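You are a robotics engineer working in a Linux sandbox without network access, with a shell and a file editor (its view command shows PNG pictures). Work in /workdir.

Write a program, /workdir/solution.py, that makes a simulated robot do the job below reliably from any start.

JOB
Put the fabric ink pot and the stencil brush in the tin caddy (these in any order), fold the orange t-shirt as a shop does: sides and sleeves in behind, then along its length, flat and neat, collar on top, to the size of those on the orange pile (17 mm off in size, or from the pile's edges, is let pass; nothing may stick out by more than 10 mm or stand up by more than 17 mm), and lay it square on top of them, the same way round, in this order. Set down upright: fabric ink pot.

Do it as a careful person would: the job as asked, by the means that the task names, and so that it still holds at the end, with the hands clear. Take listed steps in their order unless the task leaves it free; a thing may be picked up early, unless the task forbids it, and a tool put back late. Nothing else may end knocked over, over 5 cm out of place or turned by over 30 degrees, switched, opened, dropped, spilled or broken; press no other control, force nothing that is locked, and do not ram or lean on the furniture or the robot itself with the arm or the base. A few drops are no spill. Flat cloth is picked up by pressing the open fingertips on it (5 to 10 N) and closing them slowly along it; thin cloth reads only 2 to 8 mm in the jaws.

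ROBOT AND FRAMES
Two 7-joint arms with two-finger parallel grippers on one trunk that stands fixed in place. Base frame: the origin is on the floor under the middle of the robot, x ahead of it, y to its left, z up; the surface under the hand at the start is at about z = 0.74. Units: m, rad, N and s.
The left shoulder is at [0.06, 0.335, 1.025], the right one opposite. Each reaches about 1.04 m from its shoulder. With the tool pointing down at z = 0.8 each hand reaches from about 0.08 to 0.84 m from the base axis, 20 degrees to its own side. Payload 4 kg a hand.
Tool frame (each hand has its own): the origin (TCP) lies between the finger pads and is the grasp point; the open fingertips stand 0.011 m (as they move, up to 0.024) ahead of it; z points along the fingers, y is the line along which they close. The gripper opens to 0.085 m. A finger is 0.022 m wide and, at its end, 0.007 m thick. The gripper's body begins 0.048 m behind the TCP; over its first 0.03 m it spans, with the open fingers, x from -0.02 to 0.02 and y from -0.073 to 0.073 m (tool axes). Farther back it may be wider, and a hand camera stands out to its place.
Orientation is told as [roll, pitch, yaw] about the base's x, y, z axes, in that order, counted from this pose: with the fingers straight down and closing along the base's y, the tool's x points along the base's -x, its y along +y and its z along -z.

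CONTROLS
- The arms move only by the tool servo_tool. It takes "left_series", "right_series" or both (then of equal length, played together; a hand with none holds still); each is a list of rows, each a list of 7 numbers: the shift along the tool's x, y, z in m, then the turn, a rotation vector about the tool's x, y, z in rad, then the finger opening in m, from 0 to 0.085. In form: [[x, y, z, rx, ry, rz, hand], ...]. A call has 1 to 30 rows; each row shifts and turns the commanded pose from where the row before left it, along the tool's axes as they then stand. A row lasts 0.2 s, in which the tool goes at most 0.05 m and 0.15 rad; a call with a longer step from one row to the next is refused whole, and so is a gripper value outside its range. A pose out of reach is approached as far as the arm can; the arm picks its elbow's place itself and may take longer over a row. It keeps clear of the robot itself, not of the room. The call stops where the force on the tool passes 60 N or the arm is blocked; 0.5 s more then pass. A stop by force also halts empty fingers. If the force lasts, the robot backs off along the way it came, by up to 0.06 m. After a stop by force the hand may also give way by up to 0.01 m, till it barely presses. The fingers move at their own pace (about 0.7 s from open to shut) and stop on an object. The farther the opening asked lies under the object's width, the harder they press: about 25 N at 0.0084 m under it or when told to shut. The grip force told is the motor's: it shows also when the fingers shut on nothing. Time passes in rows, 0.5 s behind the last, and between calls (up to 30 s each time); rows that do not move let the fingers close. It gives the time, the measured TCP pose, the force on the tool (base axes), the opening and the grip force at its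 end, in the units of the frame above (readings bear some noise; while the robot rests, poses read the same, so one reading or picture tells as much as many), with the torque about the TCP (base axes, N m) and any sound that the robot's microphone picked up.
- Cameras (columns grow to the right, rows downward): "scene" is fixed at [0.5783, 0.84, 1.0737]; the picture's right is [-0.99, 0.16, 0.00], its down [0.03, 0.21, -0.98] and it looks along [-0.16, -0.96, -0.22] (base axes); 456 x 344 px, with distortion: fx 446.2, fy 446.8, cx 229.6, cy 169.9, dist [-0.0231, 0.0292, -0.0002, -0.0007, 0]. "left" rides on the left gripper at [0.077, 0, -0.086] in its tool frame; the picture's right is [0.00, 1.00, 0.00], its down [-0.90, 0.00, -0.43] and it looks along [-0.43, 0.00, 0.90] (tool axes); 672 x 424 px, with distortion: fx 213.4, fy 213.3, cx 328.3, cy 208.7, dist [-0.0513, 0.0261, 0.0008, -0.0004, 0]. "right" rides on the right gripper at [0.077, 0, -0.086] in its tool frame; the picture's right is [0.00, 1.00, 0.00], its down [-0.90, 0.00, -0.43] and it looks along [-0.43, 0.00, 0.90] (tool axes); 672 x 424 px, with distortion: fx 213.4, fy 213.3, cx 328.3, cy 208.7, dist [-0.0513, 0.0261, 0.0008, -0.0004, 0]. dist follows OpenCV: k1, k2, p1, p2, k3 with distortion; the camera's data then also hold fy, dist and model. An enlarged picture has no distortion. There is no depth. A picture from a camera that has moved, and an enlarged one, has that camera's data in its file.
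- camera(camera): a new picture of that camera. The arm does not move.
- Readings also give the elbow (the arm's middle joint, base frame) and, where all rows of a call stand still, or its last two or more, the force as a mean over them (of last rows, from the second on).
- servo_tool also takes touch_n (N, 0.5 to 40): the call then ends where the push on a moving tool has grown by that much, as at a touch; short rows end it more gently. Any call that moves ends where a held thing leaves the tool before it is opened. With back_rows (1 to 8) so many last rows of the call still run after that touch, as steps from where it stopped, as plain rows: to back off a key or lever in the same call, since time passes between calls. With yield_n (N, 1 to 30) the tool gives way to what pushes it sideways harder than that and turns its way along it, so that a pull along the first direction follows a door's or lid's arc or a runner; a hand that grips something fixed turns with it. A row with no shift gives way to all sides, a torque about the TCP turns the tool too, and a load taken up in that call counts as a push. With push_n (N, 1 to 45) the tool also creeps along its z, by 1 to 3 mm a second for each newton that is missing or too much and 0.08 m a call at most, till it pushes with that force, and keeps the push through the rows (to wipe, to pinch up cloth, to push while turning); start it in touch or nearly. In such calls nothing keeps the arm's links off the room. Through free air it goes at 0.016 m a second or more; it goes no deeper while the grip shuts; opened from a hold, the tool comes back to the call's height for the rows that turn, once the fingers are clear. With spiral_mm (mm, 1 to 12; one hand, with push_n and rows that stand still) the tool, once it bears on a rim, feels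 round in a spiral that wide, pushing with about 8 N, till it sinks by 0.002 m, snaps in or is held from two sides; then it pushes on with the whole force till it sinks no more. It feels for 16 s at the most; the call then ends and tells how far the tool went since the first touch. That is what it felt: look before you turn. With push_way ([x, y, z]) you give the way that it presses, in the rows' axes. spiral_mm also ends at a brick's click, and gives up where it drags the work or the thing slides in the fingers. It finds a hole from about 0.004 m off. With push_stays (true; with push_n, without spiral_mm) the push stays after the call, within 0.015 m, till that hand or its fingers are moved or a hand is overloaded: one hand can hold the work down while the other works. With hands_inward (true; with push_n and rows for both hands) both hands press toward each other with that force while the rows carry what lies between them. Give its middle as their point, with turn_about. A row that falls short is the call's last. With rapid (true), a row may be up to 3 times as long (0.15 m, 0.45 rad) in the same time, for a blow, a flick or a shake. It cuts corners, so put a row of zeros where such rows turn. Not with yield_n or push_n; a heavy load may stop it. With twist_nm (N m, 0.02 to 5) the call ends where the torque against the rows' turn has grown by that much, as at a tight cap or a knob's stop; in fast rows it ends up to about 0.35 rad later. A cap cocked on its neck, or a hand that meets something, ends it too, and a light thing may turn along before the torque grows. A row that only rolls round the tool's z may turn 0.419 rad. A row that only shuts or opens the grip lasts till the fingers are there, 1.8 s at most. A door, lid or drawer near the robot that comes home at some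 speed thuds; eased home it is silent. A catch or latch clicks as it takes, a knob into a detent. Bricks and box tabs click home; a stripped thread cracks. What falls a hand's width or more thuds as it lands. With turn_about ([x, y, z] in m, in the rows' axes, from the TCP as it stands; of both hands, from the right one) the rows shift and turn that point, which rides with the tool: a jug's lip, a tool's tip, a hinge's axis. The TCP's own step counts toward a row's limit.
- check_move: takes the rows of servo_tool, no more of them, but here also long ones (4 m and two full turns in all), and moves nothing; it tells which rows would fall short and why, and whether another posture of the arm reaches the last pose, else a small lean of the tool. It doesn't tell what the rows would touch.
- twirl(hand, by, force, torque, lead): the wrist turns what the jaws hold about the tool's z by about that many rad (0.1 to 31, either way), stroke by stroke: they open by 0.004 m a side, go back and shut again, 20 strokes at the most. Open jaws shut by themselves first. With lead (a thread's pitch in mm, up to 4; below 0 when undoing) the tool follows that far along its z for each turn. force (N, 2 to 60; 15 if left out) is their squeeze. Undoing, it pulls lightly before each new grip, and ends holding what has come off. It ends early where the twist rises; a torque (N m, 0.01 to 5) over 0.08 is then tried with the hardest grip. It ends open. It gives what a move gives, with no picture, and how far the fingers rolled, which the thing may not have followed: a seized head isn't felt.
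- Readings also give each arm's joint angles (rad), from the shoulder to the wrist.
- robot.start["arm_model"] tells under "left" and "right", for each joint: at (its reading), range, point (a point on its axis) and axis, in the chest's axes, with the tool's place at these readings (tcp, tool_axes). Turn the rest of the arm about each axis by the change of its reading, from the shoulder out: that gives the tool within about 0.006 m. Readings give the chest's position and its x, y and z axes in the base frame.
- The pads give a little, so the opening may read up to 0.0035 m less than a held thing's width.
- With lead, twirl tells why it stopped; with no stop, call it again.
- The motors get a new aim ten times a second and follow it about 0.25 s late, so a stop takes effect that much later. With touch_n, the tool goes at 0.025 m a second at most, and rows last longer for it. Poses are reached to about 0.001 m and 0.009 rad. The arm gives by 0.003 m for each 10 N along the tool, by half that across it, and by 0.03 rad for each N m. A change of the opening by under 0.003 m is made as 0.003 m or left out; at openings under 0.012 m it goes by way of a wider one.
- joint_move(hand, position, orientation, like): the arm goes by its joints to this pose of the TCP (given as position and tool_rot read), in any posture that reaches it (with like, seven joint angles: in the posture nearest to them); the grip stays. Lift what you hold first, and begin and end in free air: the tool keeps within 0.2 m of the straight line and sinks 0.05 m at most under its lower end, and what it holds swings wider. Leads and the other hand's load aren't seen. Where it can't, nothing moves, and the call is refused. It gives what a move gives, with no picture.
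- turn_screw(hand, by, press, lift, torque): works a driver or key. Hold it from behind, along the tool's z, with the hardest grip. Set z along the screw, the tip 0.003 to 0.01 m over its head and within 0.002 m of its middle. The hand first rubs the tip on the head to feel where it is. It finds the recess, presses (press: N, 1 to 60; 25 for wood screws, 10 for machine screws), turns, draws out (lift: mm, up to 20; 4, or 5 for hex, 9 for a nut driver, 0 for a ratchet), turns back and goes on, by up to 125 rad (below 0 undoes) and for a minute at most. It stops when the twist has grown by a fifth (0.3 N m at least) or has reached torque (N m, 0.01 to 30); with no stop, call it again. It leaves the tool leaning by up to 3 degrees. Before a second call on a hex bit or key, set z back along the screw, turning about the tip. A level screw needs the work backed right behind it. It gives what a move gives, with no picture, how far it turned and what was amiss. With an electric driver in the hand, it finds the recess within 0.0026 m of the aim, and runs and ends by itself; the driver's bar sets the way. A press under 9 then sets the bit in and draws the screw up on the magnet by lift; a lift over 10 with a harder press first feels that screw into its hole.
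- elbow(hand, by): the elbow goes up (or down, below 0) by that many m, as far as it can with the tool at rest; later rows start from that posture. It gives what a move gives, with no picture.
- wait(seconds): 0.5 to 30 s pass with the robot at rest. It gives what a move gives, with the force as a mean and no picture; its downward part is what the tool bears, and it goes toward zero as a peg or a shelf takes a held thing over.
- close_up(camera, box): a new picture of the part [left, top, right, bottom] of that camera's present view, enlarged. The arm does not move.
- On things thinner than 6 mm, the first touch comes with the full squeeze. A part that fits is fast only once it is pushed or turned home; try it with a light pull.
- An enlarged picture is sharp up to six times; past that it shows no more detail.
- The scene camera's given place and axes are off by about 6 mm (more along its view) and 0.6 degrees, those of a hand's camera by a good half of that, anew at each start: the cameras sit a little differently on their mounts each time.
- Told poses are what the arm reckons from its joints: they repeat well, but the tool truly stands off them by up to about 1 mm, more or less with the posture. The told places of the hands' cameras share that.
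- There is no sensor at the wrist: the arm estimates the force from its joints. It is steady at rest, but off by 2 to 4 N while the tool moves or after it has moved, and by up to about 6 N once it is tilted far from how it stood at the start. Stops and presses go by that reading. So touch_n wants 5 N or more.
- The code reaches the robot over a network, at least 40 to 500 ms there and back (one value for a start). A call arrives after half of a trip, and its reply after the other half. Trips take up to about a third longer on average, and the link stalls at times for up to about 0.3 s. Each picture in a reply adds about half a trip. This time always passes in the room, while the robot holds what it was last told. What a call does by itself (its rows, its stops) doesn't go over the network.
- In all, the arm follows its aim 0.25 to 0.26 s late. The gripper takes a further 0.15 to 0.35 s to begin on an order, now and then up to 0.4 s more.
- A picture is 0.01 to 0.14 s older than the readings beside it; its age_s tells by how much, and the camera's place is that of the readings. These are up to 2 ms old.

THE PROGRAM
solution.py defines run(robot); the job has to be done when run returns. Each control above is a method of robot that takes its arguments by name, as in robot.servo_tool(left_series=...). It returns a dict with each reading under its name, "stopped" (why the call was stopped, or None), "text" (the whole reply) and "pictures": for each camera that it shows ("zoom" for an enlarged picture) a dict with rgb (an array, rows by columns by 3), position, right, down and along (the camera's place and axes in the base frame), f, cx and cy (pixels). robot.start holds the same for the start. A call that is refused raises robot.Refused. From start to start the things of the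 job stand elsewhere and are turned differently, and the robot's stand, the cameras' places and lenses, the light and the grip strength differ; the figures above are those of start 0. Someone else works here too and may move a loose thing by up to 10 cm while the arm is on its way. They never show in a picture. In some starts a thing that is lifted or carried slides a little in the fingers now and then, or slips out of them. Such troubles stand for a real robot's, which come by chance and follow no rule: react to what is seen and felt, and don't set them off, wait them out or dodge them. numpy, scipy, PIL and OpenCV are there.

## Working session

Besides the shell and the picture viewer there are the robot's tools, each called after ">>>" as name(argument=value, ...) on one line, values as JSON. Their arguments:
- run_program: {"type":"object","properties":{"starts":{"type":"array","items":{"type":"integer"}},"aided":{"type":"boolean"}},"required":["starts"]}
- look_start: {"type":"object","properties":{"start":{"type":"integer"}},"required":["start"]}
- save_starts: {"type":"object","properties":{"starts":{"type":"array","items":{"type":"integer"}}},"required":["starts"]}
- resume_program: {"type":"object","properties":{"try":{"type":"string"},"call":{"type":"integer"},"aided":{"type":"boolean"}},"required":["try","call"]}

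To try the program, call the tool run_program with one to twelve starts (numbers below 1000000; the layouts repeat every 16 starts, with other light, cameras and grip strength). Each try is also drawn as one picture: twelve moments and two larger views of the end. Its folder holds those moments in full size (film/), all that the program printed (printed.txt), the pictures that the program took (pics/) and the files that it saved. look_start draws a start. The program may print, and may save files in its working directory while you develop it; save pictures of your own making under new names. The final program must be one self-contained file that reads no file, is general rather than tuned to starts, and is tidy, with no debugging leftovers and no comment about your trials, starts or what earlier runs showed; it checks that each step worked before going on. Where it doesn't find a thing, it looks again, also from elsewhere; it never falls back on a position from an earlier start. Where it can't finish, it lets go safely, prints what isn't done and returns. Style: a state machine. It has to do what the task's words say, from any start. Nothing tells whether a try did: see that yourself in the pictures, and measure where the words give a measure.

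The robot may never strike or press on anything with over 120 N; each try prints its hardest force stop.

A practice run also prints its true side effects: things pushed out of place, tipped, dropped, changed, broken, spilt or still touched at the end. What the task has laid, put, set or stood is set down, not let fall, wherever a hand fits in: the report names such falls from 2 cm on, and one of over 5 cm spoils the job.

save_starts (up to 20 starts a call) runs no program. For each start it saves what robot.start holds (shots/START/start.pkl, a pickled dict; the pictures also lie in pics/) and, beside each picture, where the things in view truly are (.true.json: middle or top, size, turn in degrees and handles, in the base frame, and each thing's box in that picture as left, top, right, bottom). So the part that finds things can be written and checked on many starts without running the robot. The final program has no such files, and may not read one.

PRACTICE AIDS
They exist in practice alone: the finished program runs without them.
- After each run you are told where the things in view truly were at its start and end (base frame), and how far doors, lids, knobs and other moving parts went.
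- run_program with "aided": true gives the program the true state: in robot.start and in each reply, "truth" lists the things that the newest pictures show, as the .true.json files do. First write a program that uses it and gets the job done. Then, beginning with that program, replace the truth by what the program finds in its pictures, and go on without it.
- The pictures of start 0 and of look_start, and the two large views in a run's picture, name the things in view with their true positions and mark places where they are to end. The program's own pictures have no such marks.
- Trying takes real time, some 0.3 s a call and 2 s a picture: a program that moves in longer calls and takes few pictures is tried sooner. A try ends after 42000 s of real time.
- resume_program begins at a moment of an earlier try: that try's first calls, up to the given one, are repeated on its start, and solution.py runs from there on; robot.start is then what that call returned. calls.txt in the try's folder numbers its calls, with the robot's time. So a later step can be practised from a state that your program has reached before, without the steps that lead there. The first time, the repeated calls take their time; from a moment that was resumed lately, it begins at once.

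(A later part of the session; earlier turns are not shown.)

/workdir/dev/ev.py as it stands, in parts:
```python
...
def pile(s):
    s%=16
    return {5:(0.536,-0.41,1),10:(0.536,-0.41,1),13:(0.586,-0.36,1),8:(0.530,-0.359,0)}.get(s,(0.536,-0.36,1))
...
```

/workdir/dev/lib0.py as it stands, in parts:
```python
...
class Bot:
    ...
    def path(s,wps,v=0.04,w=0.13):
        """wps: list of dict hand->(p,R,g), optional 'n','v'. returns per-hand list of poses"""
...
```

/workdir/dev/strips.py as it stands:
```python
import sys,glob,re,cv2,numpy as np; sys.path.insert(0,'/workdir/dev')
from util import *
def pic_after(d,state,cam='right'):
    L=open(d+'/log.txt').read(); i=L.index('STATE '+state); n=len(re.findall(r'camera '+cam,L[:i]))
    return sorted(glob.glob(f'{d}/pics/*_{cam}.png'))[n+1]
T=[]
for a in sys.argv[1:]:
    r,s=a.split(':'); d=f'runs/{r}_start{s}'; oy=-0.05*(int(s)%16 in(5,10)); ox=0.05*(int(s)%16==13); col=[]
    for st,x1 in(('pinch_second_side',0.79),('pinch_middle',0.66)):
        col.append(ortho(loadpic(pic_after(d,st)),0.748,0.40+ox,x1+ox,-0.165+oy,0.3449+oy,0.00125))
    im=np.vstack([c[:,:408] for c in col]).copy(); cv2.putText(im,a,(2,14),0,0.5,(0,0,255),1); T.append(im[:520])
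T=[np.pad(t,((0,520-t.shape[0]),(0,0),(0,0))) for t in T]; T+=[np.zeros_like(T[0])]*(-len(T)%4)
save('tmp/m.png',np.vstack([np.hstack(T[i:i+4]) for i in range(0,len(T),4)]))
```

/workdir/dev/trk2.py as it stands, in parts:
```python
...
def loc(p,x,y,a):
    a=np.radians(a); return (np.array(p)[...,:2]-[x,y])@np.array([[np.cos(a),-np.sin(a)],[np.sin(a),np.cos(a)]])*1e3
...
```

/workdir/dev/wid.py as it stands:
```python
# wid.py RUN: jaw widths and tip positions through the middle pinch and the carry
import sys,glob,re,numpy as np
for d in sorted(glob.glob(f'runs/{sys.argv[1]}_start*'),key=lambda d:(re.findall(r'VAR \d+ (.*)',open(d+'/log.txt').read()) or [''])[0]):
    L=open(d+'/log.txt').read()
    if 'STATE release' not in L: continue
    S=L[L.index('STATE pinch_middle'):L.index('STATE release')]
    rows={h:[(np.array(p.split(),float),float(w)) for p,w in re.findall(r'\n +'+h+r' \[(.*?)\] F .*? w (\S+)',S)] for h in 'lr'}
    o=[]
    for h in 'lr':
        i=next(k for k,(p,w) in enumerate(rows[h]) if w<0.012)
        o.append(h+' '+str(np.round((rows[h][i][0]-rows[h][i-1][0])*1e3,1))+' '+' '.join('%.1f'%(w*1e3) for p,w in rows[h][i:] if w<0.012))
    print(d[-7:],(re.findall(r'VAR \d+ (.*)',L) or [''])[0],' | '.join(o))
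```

View /workdir/tmp/m.png

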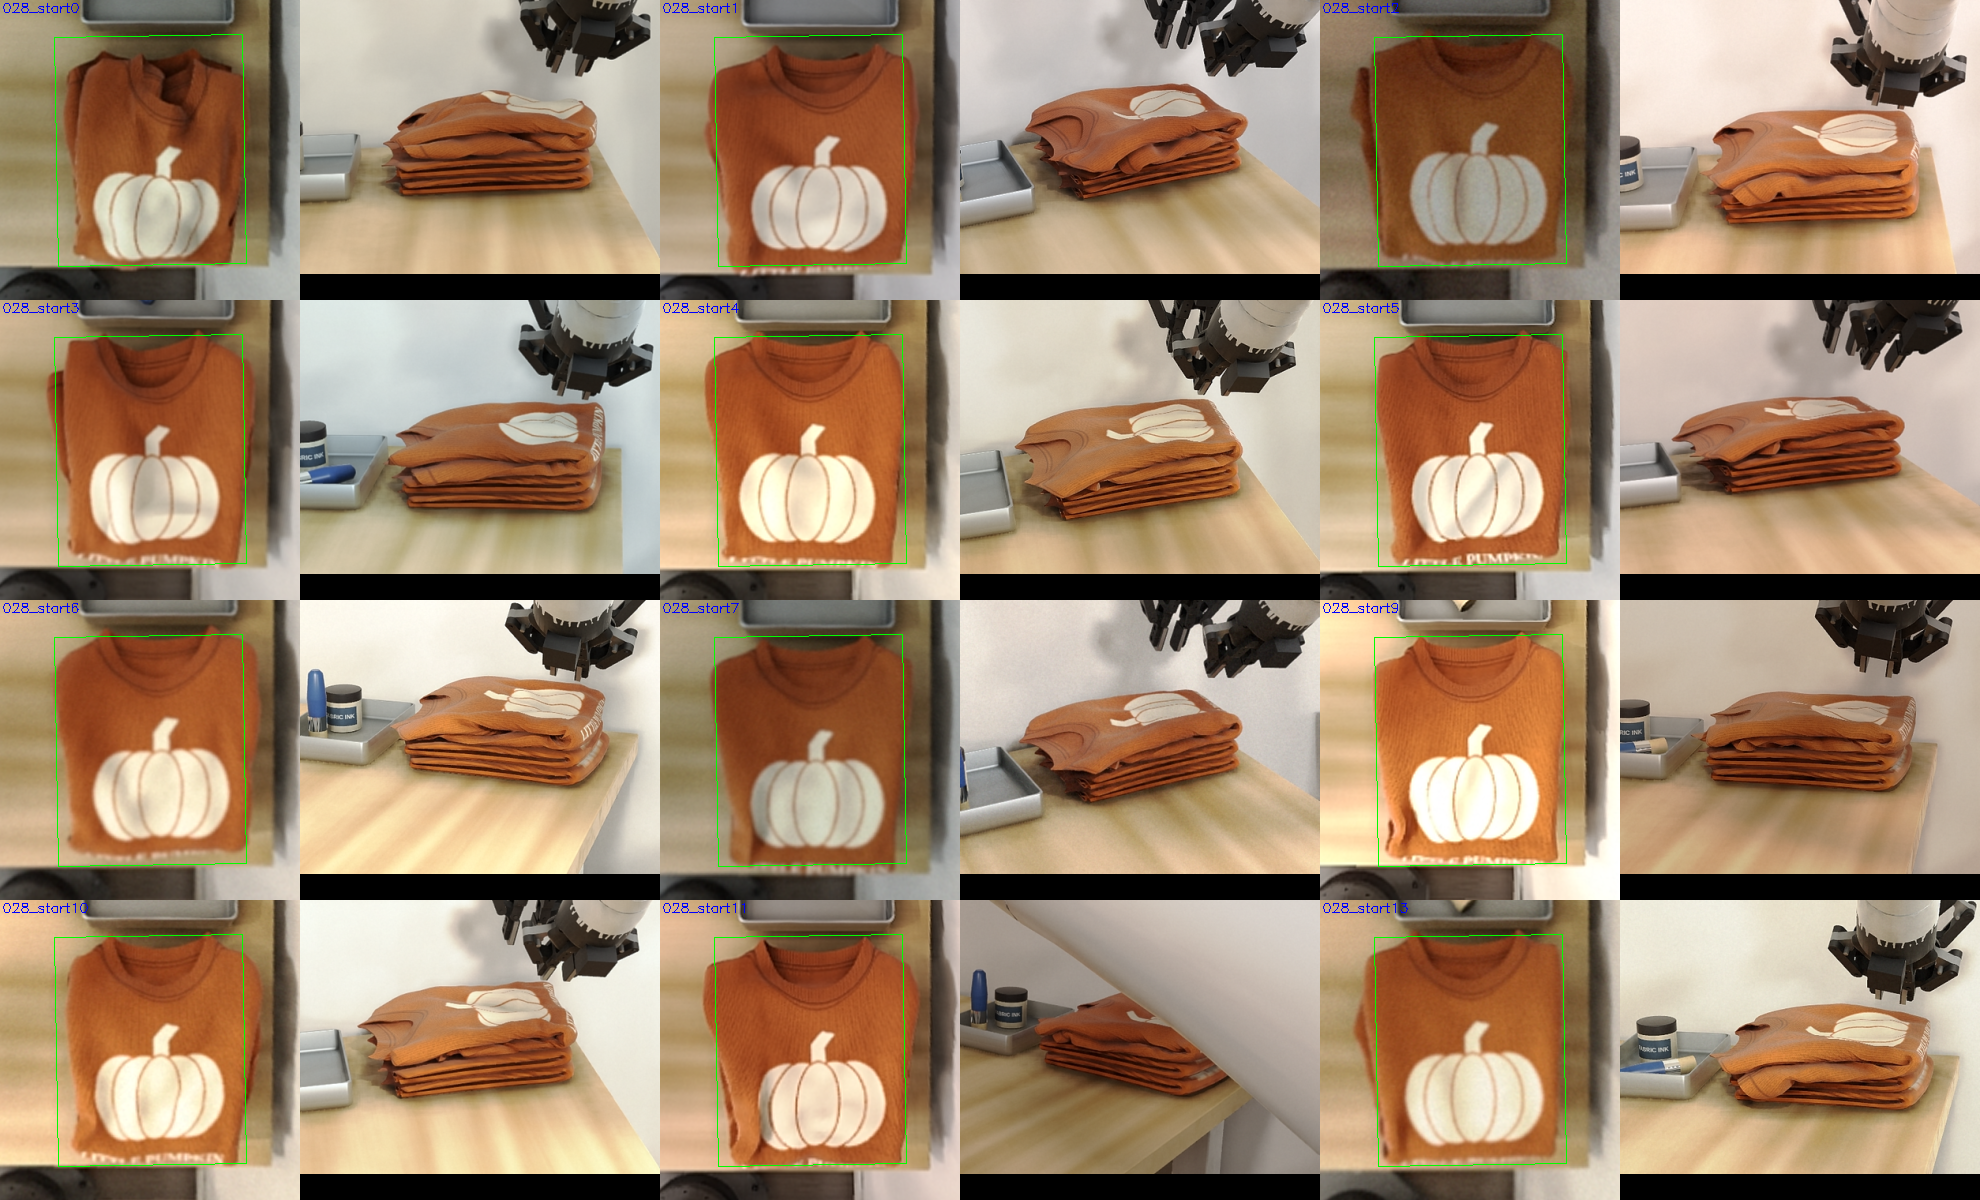

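```bash
cd /workdir
python3 dev/wid.py 025; python3 dev/wid.py 024 | cut -c1-200; grep -h "TRACK" runs/028_start{3,6,2,13,9}/log.txt | awk '{print $2,$(NF-1),$NF}' | paste - -; python3 - <<'E'
import re,ast,glob,numpy as np
for run in('025',):
  for d in sorted(glob.glob(f'runs/{run}_start*')):
    L=open(d+'/log.txt').read(); o=[]
    t=ast.literal_eval(re.findall(r'TRUTH inspect (.*)',L)[-1])
    import sys; sys.path.insert(0,'dev'); from ev import pile
    x,y,a=pile(int(d.split('start')[1])); a=np.radians(a); loc=lambda p:(np.array(p)[...,:2]-[x,y])@np.array([[np.cos(a),-np.sin(a)],[np.sin(a),np.cos(a)]])*1e3
    c=loc(t['corners']); n=loc(t['neck'])[1]; a_=loc(t['own_corners']); k=lambda su,sv:c[np.argmax(c@[su,sv])][1]
    print(d[5:],'neck %3d L %3d R %4d tipL %3d tipR %3d hem %3d %3d near %3d %3d'%(n,k(1,1)-n,k(1,-1)-n,a_[3,1]-n,a_[2,1]-n,a_[0,1],a_[1,1],k(-1,1),k(-1,-1)),(re.findall(r'VAR \d+ (.*)',L) or [''])[0])
E
python3 dev/strips.py 028:0 026:9 026:10 028:7
```

```text
_start7 ('hop', 0.0, 0.222) l [11.1 -1.1 -5.8] 8.3 7.3 6.5 | r [ 4.6  2.  -6.3] 7.5 6.5 6.5
_start3 ('hop', 0.0, 0.222) l [10.9 -0.3 -6.7] 6.7 6.1 5.6 | r [ 4.5  1.5 -5.7] 7.2 6.7 6.1
_start2 ('hop', 0.35, 0.222) l [11.9  0.6 -7.1] 8.0 6.5 6.5 | r [ 5.7  2.2 -5.8] 8.0 7.7 6.8
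_start5 ('hop', 0.35, 0.222) l [12.5 -1.  -6.9] 6.8 6.0 4.8 | r [ 5.6  1.7 -6.3] 6.8 6.8 6.4
start10 ('light', 0.0, 0.195) l [10.1 -0.8 -6.6] 4.9 4.3 4.3 | r [ 4.   1.3 -5.9] 6.8 6.5 5.9
_start6 ('light', 0.0, 0.195) l [ 7.8 -0.2 -6.4] 6.0 4.8 4.4 | r [ 3.5  0.5 -4.9] 6.8 6.4 6.0
_start9 ('pivot', 0.0, 0.145) l [12.8  0.4 -6.7] 7.0 6.7 6.7 6.7 | r [ 4.4  1.9 -5.3] 7.7 7.0 6.7 6.7
_start4 ('pivot', 0.0, 0.145) l [11.4 -0.9 -7.1] 7.9 6.8 6.4 6.4 | r [ 4.   2.4 -6.4] 7.3 6.8 6.4 6.4
_start1 ('pivot', 0.0, 0.17) l [11.6 -1.2 -6.6] 6.8 6.5 6.5 6.5 | r [ 4.1  1.8 -4.1] 8.2 7.1 7.1 7.1
start13 ('pivot', 0.0, 0.17) l [11.9 -0.5 -6.4] 6.6 6.2 4.7 4.7 | r [ 5.2  1.3 -6.2] 8.2 7.0 7.0 7.0
start11 ('rapid', 0.0, 0.222) l [11.  -1.1 -6.8] 7.2 6.4 6.0 | r [ 5.3  0.9 -5.8] 8.0 7.2 6.8
_start0 ('rapid', 0.0, 0.222) l [ 9.7 -1.5 -6. ] 7.9 7.2 6.8 | r [ 4.6  2.3 -5.4] 6.8 6.8 6.5
start11 (0.115, 0.34, 0.0, 0.5) l [12.   0.4 -7. ] 6.0 5.2 5.2 5.2 4.8 4.8 | r [ 5.1  2.  -6. ] 7.6 6.8 6.8 6.8 6.8 6.8
start13 (0.115, 0.34, 0.0, 0.5) l [12.  -0.9 -8.7] 5.9 5.1 5.1 5.1 5.1 5.1 | r [ 4.5  1.8 -6.3] 8.2 7.4 7.4 7.4 7.0 7.0
_start9 (0.135, 0.32, 0.0, 0.0) l [12.6 -1.1 -6.8] 7.0 6.4 6.4 6.4 6.4 6.4 | r [ 5.4  1.5 -6.4] 7.7 7.7 7.7 7.7 7.0 7.0
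_start6 (0.135, 0.32, 0.0, 0.0) l [ 9.2  0.2 -6.5] 6.8 6.4 6.4 6.4 6.0 6.0 | r [ 4.8  1.7 -4.6] 8.4 8.0 8.0 8.0 7.2 7.2
_start5 (0.135, 0.32, 0.0, 0.5) l [11.8 -0.5 -7.4] 7.2 6.4 6.4 6.4 6.0 6.0 | r [ 4.4  2.5 -5.6] 8.0 7.2 7.2 7.2 6.8 6.8
_start3 (0.135, 0.32, 0.0, 0.5) l [11.6 -0.8 -6.5] 6.7 6.4 6.1 6.1 6.1 5.6 | r [ 4.   1.5 -5.8] 7.2 6.7 6.4 6.7 6.1 6.1
_start7 (0.135, 0.32, 0.0, 1.0) l [10.9 -1.4 -6.5] 6.8 6.5 6.0 6.0 4.7 4.7 | r [ 3.8  1.5 -6.3] 7.5 7.3 7.3 7.3 6.5 6.5
_start1 (0.135, 0.32, 0.0, 1.0) l [12.1 -0.3 -7.2] 6.8 6.1 5.1 5.1 4.8 4.8 | r [ 4.4  1.2 -5.1] 7.5 7.5 7.5 7.5 7.1 7.1
_start2 (0.135, 0.32, 0.5, 0.5) l [12.  -0.9 -7.5] 6.5 6.0 6.0 6.0 4.8 4.8 | r [ 6.   2.4 -6.2] 7.7 7.1 6.8 6.8 6.8 6.8
_start0 (0.135, 0.32, 0.5, 0.5) l [10.3 -0.7 -7. ] 7.6 6.8 6.8 6.8 6.5 6.5 | r [ 4.6  2.4 -6.1] 7.6 7.6 7.6 7.6 7.2 7.2
start10 (0.152, 0.3, 0.0, 0.5) l [10.  -0.6 -5.8] 5.9 5.6 5.6 5.6 5.2 5.2 | r [ 4.7  2.2 -5.2] 7.6 7.2 7.2 7.2 6.8 6.8
_start4 (0.152, 0.3, 0.0, 0.5) l [10.9 -1.5 -7.6] 6.8 6.4 6.4 6.4 6.4 6.4 | r [ 4.3  1.4 -5.3] 7.9 7.3 7.3 7.3 7.3 7.3
pinched 0.0064 0.0077	climbed 0.0048 0.0072
pinched 0.0068 0.0072	climbed 0.006 0.0068
pinched 0.0065 0.0088	climbed 0.0048 0.0077
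pinched 0.0059 0.0055	climbed 0.0051 0.0055
pinched 0.0051 0.007	climbed 0.0048 0.0067
025_start0 neck   2 L 109 R -106 tipL -18 tipR  10 hem  66 -71 near  92 -88 ('rapid', 0.0, 0.222)
025_start1 neck  18 L  56 R -116 tipL -36 tipR   9 hem  55 -90 near  91 -89 ('pivot', 0.0, 0.17)
025_start10 neck   7 L 106 R -109 tipL -23 tipR  20 hem  68 -72 near  87 -91 ('light', 0.0, 0.195)
025_start11 neck  -6 L 125 R  -96 tipL  34 tipR  38 hem 100 -48 near  83 -83 ('rapid', 0.0, 0.222)
025_start13 neck  19 L  92 R -105 tipL -29 tipR  14 hem  54 -89 near  88 -89 ('pivot', 0.0, 0.17)
025_start2 neck   8 L 115 R -100 tipL -16 tipR  37 hem  91 -43 near  89 -91 ('hop', 0.35, 0.222)
025_start3 neck  10 L 113 R -107 tipL -13 tipR  12 hem 103 -62 near  90 -95 ('hop', 0.0, 0.222)
025_start4 neck  32 L  56 R -113 tipL -63 tipR   9 hem  76 -55 near  86 -88 ('pivot', 0.0, 0.145)
025_start5 neck   8 L 100 R -100 tipL -19 tipR  34 hem  72 -43 near  93 -87 ('hop', 0.35, 0.222)
025_start6 neck   3 L 112 R  -98 tipL   1 tipR  28 hem  72 -44 near  87 -86 ('light', 0.0, 0.195)
025_start7 neck  -6 L 122 R  -97 tipL  78 tipR  44 hem 105 -47 near  80 -87 ('hop', 0.0, 0.222)
025_start9 neck  23 L  56 R  -97 tipL -55 tipR  29 hem  64 -20 near  84 -89 ('pivot', 0.0, 0.145)
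```

View /workdir/tmp/m.png

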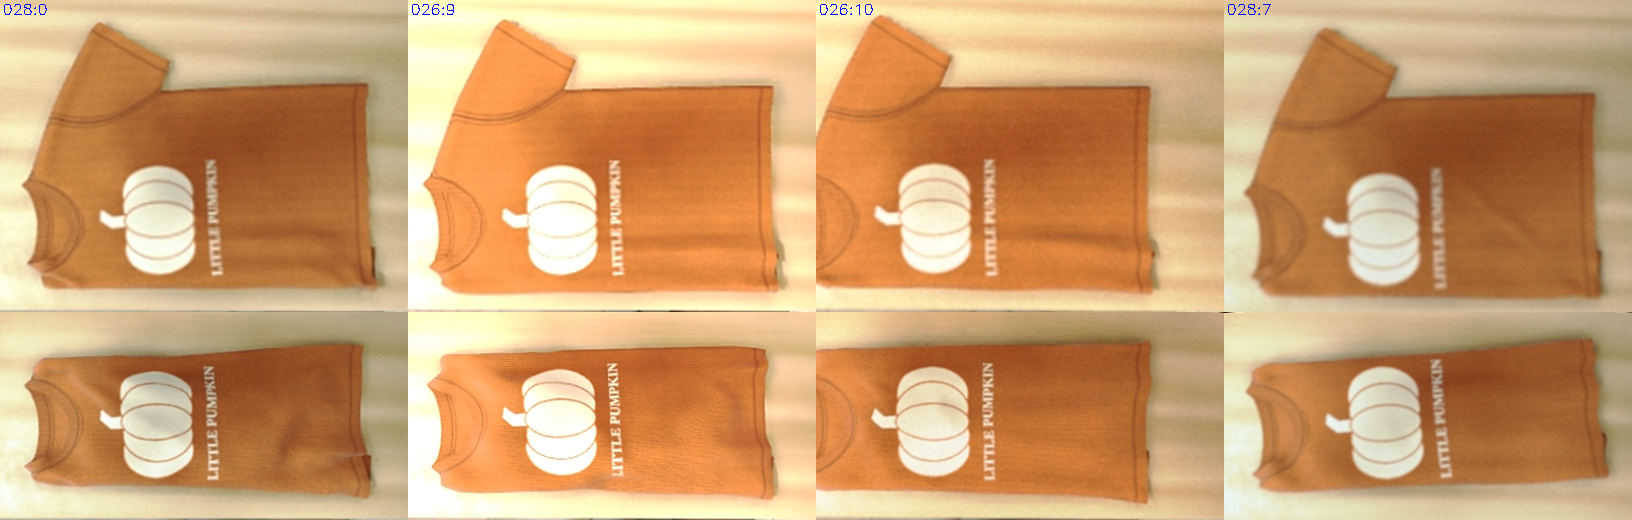

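```bash
cd /workdir; python3 - <<'E'
import re,ast,glob,numpy as np
for run in('023','024','025','026','027','028'):
  o=[]
  for d in sorted(glob.glob(f'runs/{run}_start*'),key=lambda s:int(s.split('start')[1])):
    L=open(d+'/log.txt').read()
    t=ast.literal_eval(re.findall(r'TRUTH pinch_middle (.*)',L)[-1]); t1=ast.literal_eval(re.findall(r'TRUTH pinch_second_side (.*)',L)[-1])
    l,w=re.findall(r'measure_strip \S+ (\S+)x(\S+)',L)[0]; sl=re.findall(r'measure_shirt \S+ (\S+)x',L)[0]
    o.append('%s:%.0f/%.0f/%.0f'%(d.split('start')[1],(float(l)-float(sl))*1e3,(t1['top_z']-.74)*1e3,(t['top_z']-.74)*1e3))
  print(run,' '.join(o))
E
for r in 028_start0 026_start9 028_start4; do echo $r; sed -n '/STATE pinch_second_side/,/measure_strip/p' runs/$r/log.txt | cut -c1-330 | sed 's/el \[.*//' ; done
```

```text
023 0:-9/20/22 1:-8/20/22 2:-15/22/31 3:-4/23/22 4:-5/22/23 5:-7/25/23 6:-5/23/22 7:-7/22/22 9:-6/20/22 10:-9/22/20 11:-10/23/26 13:-10/23/21
024 0:-3/22/26 1:-7/20/24 2:-7/25/25 3:-5/23/23 4:-7/23/21 5:-7/24/25 6:-2/26/25 7:-2/23/23 9:-6/23/22 10:-6/21/23 11:-7/26/25 13:-7/26/20
025 0:-5/23/25 1:-8/21/21 2:-7/20/22 3:-5/23/20 4:-4/20/26 5:-6/24/23 6:-4/25/24 7:1/23/22 9:-5/23/21 10:-6/24/23 11:-6/19/22 13:-8/21/22
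026 0:-4/23/25 1:-8/23/21 2:-5/27/22 3:-5/23/26 4:-4/23/23 5:-6/24/24 6:-4/26/24 7:-4/21/23 9:-17/22/34 10:-5/22/23 11:-7/20/20 13:-7/23/21
027 0:-2/21/20 1:-7/22/21 2:-6/24/23 3:-6/21/22 4:-4/22/23 5:-6/21/23 6:-4/23/20 7:-4/20/25 9:-7/21/22 10:-6/21/21 11:-8/27/21 13:-7/29/21
028 0:-18/23/28 1:-7/21/25 2:-9/26/25 3:-5/21/21 4:-3/21/23 5:-3/22/21 6:-7/25/25 7:-2/20/23 9:-7/27/24 10:-5/22/22 11:-8/22/22 13:-8/21/24
028_start0
STATE pinch_second_side call=69 real=601
  [70] t=176.1 servo_tool   
       r [0.4615 0.0921 1.1102] F [-0.5, 0.1, 0.0] w 0.085 
  [71] t=176.1 camera right  
    TRUTH pinch_second_side {'corners': [[0.686, -0.113, 0.751], [0.758, 0.237, 0.743], [0.427, 0.295, 0.742], [0.423, -0.122, 0.744]], 'top_z': 0.763, 'own_corners': [[0.468, -0.126, 0.742], [0.686, -0.113, 0.751], [0.758, 0.237, 0.743], [0.578, 0.209, 0.741]], 'neck': [0.509, 0.307, 0.742]}
  [72] t=181.5 servo_tool   
       l [0.5948 0.2821 0.8827] F [0.2, 0.0, 0.3] w 0.085 
       r [ 0.6174 -0.0921  0.883 ] F [0.1, -1.2, 1.8] w 0.085 
  [73] t=183.4 servo_tool   
       l [0.5936 0.2828 0.7694] F [-1.0, -0.5, 1.5] w 0.04 
       r [ 0.6162 -0.0926  0.7691] F [0.6, -1.2, 0.7] w 0.0396 
  [74] t=191.3 servo_tool  {'push_n': 7} 
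       l [0.5947 0.2825 0.7666] F [-0.9, -0.6, 7.4] w 0.0047 
       r [ 0.6166 -0.091   0.7668] F [0.4, -1.7, 6.9] w 0.0047 
    PINCH pinch_second_side 0.0047 0.0047
STATE fold_second_side call=74 real=782
  [75] t=197.5 servo_tool   
       l [0.5926 0.2829 0.7755] F [-0.3, -0.7, 0.3] w 0.0047 
       r [ 0.6158 -0.0932  0.7728] F [0.2, -0.4, 1.3] w 0.0025 
  [76] t=202.0 servo_tool   
       l [0.4754 0.4469 1.0223] F [-0.2, -1.2, 0.1] w 0.0853 
       r [ 0.5253 -0.0564  0.9629] F [0.5, 0.3, 0.0] w 0.0223 
STATE pinch_middle call=76 real=940
  [77] t=205.8 servo_tool   
       r [0.4443 0.0898 0.9868] F [1.5, 0.9, 0.7] w 0.0853 
  [78] t=205.8 camera right  
    TRUTH pinch_middle {'corners': [[0.62, -0.112, 0.747], [0.603, 0.3, 0.744], [0.449, 0.304, 0.757], [0.425, -0.115, 0.75]], 'top_z': 0.768, 'own_corners': [[0.467, -0.122, 0.742], [0.551, -0.101, 0.742], [0.454, 0.226, 0.749], [0.599, 0.21, 0.741]], 'neck': [0.517, 0.307, 0.742]}
    = measure_strip (0.5260,0.1020,90.5) 0.4223x0.1699 top 0.745
026_start9
STATE pinch_second_side call=86 real=1164
  [87] t=201.8 servo_tool   
       r [0.4595 0.0954 1.1098] F [2.1, -0.7, 1.1] w 0.0851 
  [88] t=201.8 camera right  
    TRUTH pinch_second_side {'corners': [[0.681, -0.113, 0.751], [0.759, 0.237, 0.744], [0.419, 0.294, 0.741], [0.421, -0.12, 0.744]], 'top_z': 0.762, 'own_corners': [[0.467, -0.122, 0.742], [0.681, -0.113, 0.751], [0.759, 0.237, 0.744], [0.566, 0.217, 0.741]], 'neck': [0.504, 0.311, 0.742]}
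  [89] t=206.7 servo_tool   
       l [0.5949 0.2865 0.882 ] F [-1.1, -1.0, 0.4] w 0.0851 
       r [ 0.6114 -0.0905  0.8825] F [0.6, -0.8, 1.3] w 0.0851 
  [90] t=208.5 servo_tool   
       l [0.595  0.2867 0.7698] F [-1.7, -0.3, -0.9] w 0.04 
       r [ 0.6113 -0.0905  0.7693] F [0.0, -1.0, 2.2] w 0.04 
  [91] t=220.6 servo_tool  {'push_n': 7} 
       l [0.5961 0.2855 0.7663] F [-2.1, -1.8, 7.2] w 0.0045 
       r [ 0.6119 -0.0899  0.7662] F [0.6, -0.2, 7.0] w 0.0029 
    PINCH pinch_second_side 0.0045 0.0029
STATE fold_second_side call=91 real=1599
  [92] t=226.6 servo_tool   
       l [0.5934 0.2869 0.775 ] F [-2.1, -0.2, 0.5] w 0.0038 
       r [ 0.6099 -0.091   0.7753] F [0.8, -0.7, 1.5] w 0.0029 
  [93] t=230.6 servo_tool   
       l [0.4792 0.4512 1.0237] F [-1.1, 0.0, -0.6] w 0.0848 
       r [ 0.5214 -0.055   0.9629] F [0.7, -1.0, 0.7] w 0.0218 
STATE pinch_middle call=93 real=1838
  [94] t=234.2 servo_tool   
       r [0.442  0.0942 0.9874] F [2.1, -1.6, 1.1] w 0.0848 
  [95] t=234.2 camera right  
    TRUTH pinch_middle {'corners': [[0.615, -0.11, 0.742], [0.606, 0.302, 0.745], [0.461, 0.323, 0.742], [0.421, -0.116, 0.745]], 'top_z': 0.774, 'own_corners': [[0.467, -0.119, 0.742], [0.546, -0.097, 0.742], [0.465, 0.227, 0.746], [0.582, 0.218, 0.741]], 'neck': [0.516, 0.31, 0.742]}
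    = measure_strip (0.5217,0.1059,90.6) 0.4245x0.1800 top 0.745
028_start4
STATE pinch_second_side call=69 real=656
  [70] t=170.1 servo_tool   
       r [0.4603 0.094  1.1086] F [-0.2, -1.2, -0.6] w 0.0851 
  [71] t=170.1 camera right  
    TRUTH pinch_second_side {'corners': [[0.677, -0.115, 0.751], [0.755, 0.234, 0.745], [0.445, 0.318, 0.742], [0.421, -0.12, 0.748]], 'top_z': 0.761, 'own_corners': [[0.478, -0.125, 0.742], [0.677, -0.115, 0.751], [0.755, 0.234, 0.745], [0.577, 0.213, 0.741]], 'neck': [0.5, 0.308, 0.742]}
  [72] t=175.2 servo_tool   
       l [0.59   0.2854 0.8815] F [0.5, -0.3, -0.6] w 0.0851 
       r [ 0.6092 -0.0915  0.8832] F [-0.4, -1.5, 0.3] w 0.0851 
  [73] t=177.0 servo_tool   
       l [0.5892 0.2841 0.7696] F [0.4, 0.4, 1.6] w 0.04 
       r [ 0.6093 -0.092   0.7693] F [-0.8, -0.8, 0.8] w 0.04 
  [74] t=184.4 servo_tool  {'push_n': 7} 
       l [0.5904 0.2833 0.7663] F [-1.4, -1.0, 7.0] w 0.0053 
       r [ 0.6098 -0.0917  0.7665] F [0.8, -1.7, 7.8] w 0.0053 
    PINCH pinch_second_side 0.0053 0.0053
STATE fold_second_side call=74 real=824
  [75] t=190.5 servo_tool   
       l [0.5871 0.2842 0.7757] F [0.1, -0.6, 0.1] w 0.0053 
       r [ 0.6073 -0.093   0.7734] F [-0.5, -0.2, 1.4] w 0.0044 
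  [76] t=194.5 servo_tool   
       l [0.4718 0.4485 1.0234] F [0.0, -0.6, 0.3] w 0.0851 
       r [ 0.5176 -0.0573  0.9629] F [0.3, -1.0, 0.3] w 0.0224 
STATE pinch_middle call=76 real=975
  [77] t=198.1 servo_tool   
       r [0.4389 0.0913 0.9871] F [0.5, -0.4, 0.4] w 0.0847 
  [78] t=198.1 camera right  
    TRUTH pinch_middle {'corners': [[0.617, -0.113, 0.748], [0.589, 0.308, 0.758], [0.46, 0.322, 0.747], [0.421, -0.115, 0.744]], 'top_z': 0.763, 'own_corners': [[0.478, -0.123, 0.742], [0.561, -0.119, 0.741], [0.455, 0.217, 0.747], [0.596, 0.217, 0.741]], 'neck': [0.514, 0.31, 0.742]}
    = measure_strip (0.5206,0.1005,90.6) 0.4383x0.1728 top 0.745
```

```bash
cd /workdir; ls; cat build.sh; wc -l src/*.py; cat src/p1_base.py
```

```text
build.sh
dev
pics
runs
shots
solution.py
src
start0
tmp
#!/bin/sh
# build.sh [dev]: solution.py from src/ (with the logging hook if "dev")
cd /workdir; cat src/p1_base.py src/p2_view.py src/p3_find.py src/p4_arms.py src/p5_job.py > tmp/final.py
if [ "$1" = dev ]; then cat tmp/final.py dev/hook.py $2 > solution.py; else cp tmp/final.py solution.py; fi
   85 src/p1_base.py
  187 src/p2_view.py
  232 src/p3_find.py
  166 src/p4_arms.py
  489 src/p5_job.py
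 1159 total
"""Put the ink pot and the stencil brush in the caddy, fold the t-shirt and lay it on the pile.

The job is a state machine (class Job). All places come from the hand cameras.
Lengths are in metres. Angles are in degrees, except where the robot reads or is told them.
"""
from dataclasses import dataclass, replace
from typing import NamedTuple

import cv2
import numpy as np
from scipy.optimize import least_squares, minimize
from scipy.spatial import cKDTree
from scipy.spatial.transform import Rotation

HANDS = ("left", "right")
TABLE_Z = 0.74
CLOTH_Z = TABLE_Z + 0.005                    # top of the shirt as it lies open
OPEN = 0.085
TIP_AHEAD = 0.0225                           # fingertips ahead of the TCP, jaws nearly shut
FINGER_HALF_WIDTH = 0.011
CAMERA_IN_TOOL = np.array([0.077, 0.0, -0.086])
FINGERS_DOWN = np.diag([-1.0, 1.0, -1.0])    # tool axes at roll = pitch = yaw = 0
UP = np.array([0.0, 0.0, 1.0])


class Trouble(Exception):
    """A step did not work."""


# ---------------------------------------------------------------- geometry

def about(axis, angle):
    return Rotation.from_euler(axis, angle, degrees=True).as_matrix()


def heading(angle):
    return about("z", angle)[:, 0]


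def azimuth(vector):
    return float(np.degrees(np.arctan2(vector[1], vector[0])))


def wrap(angle, period=360.0):
    return (angle + period / 2) % period - period / 2


def hand_axes(turn=0.0, lean=0.0, tilt=0.0, flipped=False):
    """Tool axes with the fingers down and the camera on the side that `turn` points to.

    The hand leans back from that side by `lean` (about the line along which the jaws close) and
    sideways by `tilt`. `flipped` puts the camera on the side that the hand leans to.
    """
    spin = about("z", 0 if flipped else 180)
    return about("z", turn) @ about("x", tilt) @ about("y", -lean) @ spin @ FINGERS_DOWN


@dataclass(frozen=True)
class Frame:
    """A place and a direction on the table: u runs along the direction, v to the left of it."""
    x: float
    y: float
    yaw: float = 0.0

    def point(self, u=0.0, v=0.0, z=0.0):
        return np.array([self.x, self.y, z]) + about("z", self.yaw) @ [u, v, 0.0]

    def moved(self, u=0.0, v=0.0, turn=0.0):
        x, y, _ = self.point(u, v)
        return Frame(x, y, self.yaw + turn)

    def local(self, points):
        return (np.asarray(points)[..., :2] - [self.x, self.y]) @ about("z", self.yaw)[:2, :2]

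    def grid(self, us, vs, z):
        """Points of the base frame for all pairs of u (rows) and v (columns)."""
        axes = about("z", self.yaw)
        return self.point(z=z) + us[:, None, None] * axes[:, 0] + vs[None, :, None] * axes[:, 1]


def robust_line(s, t):
    """Offset and slope of the line t = offset + slope * s, with little regard for outliers."""
    fit = least_squares(lambda c: c[0] + c[1] * s - t, [np.median(t), 0.0], loss="soft_l1", f_scale=0.001)
    return fit.x
```

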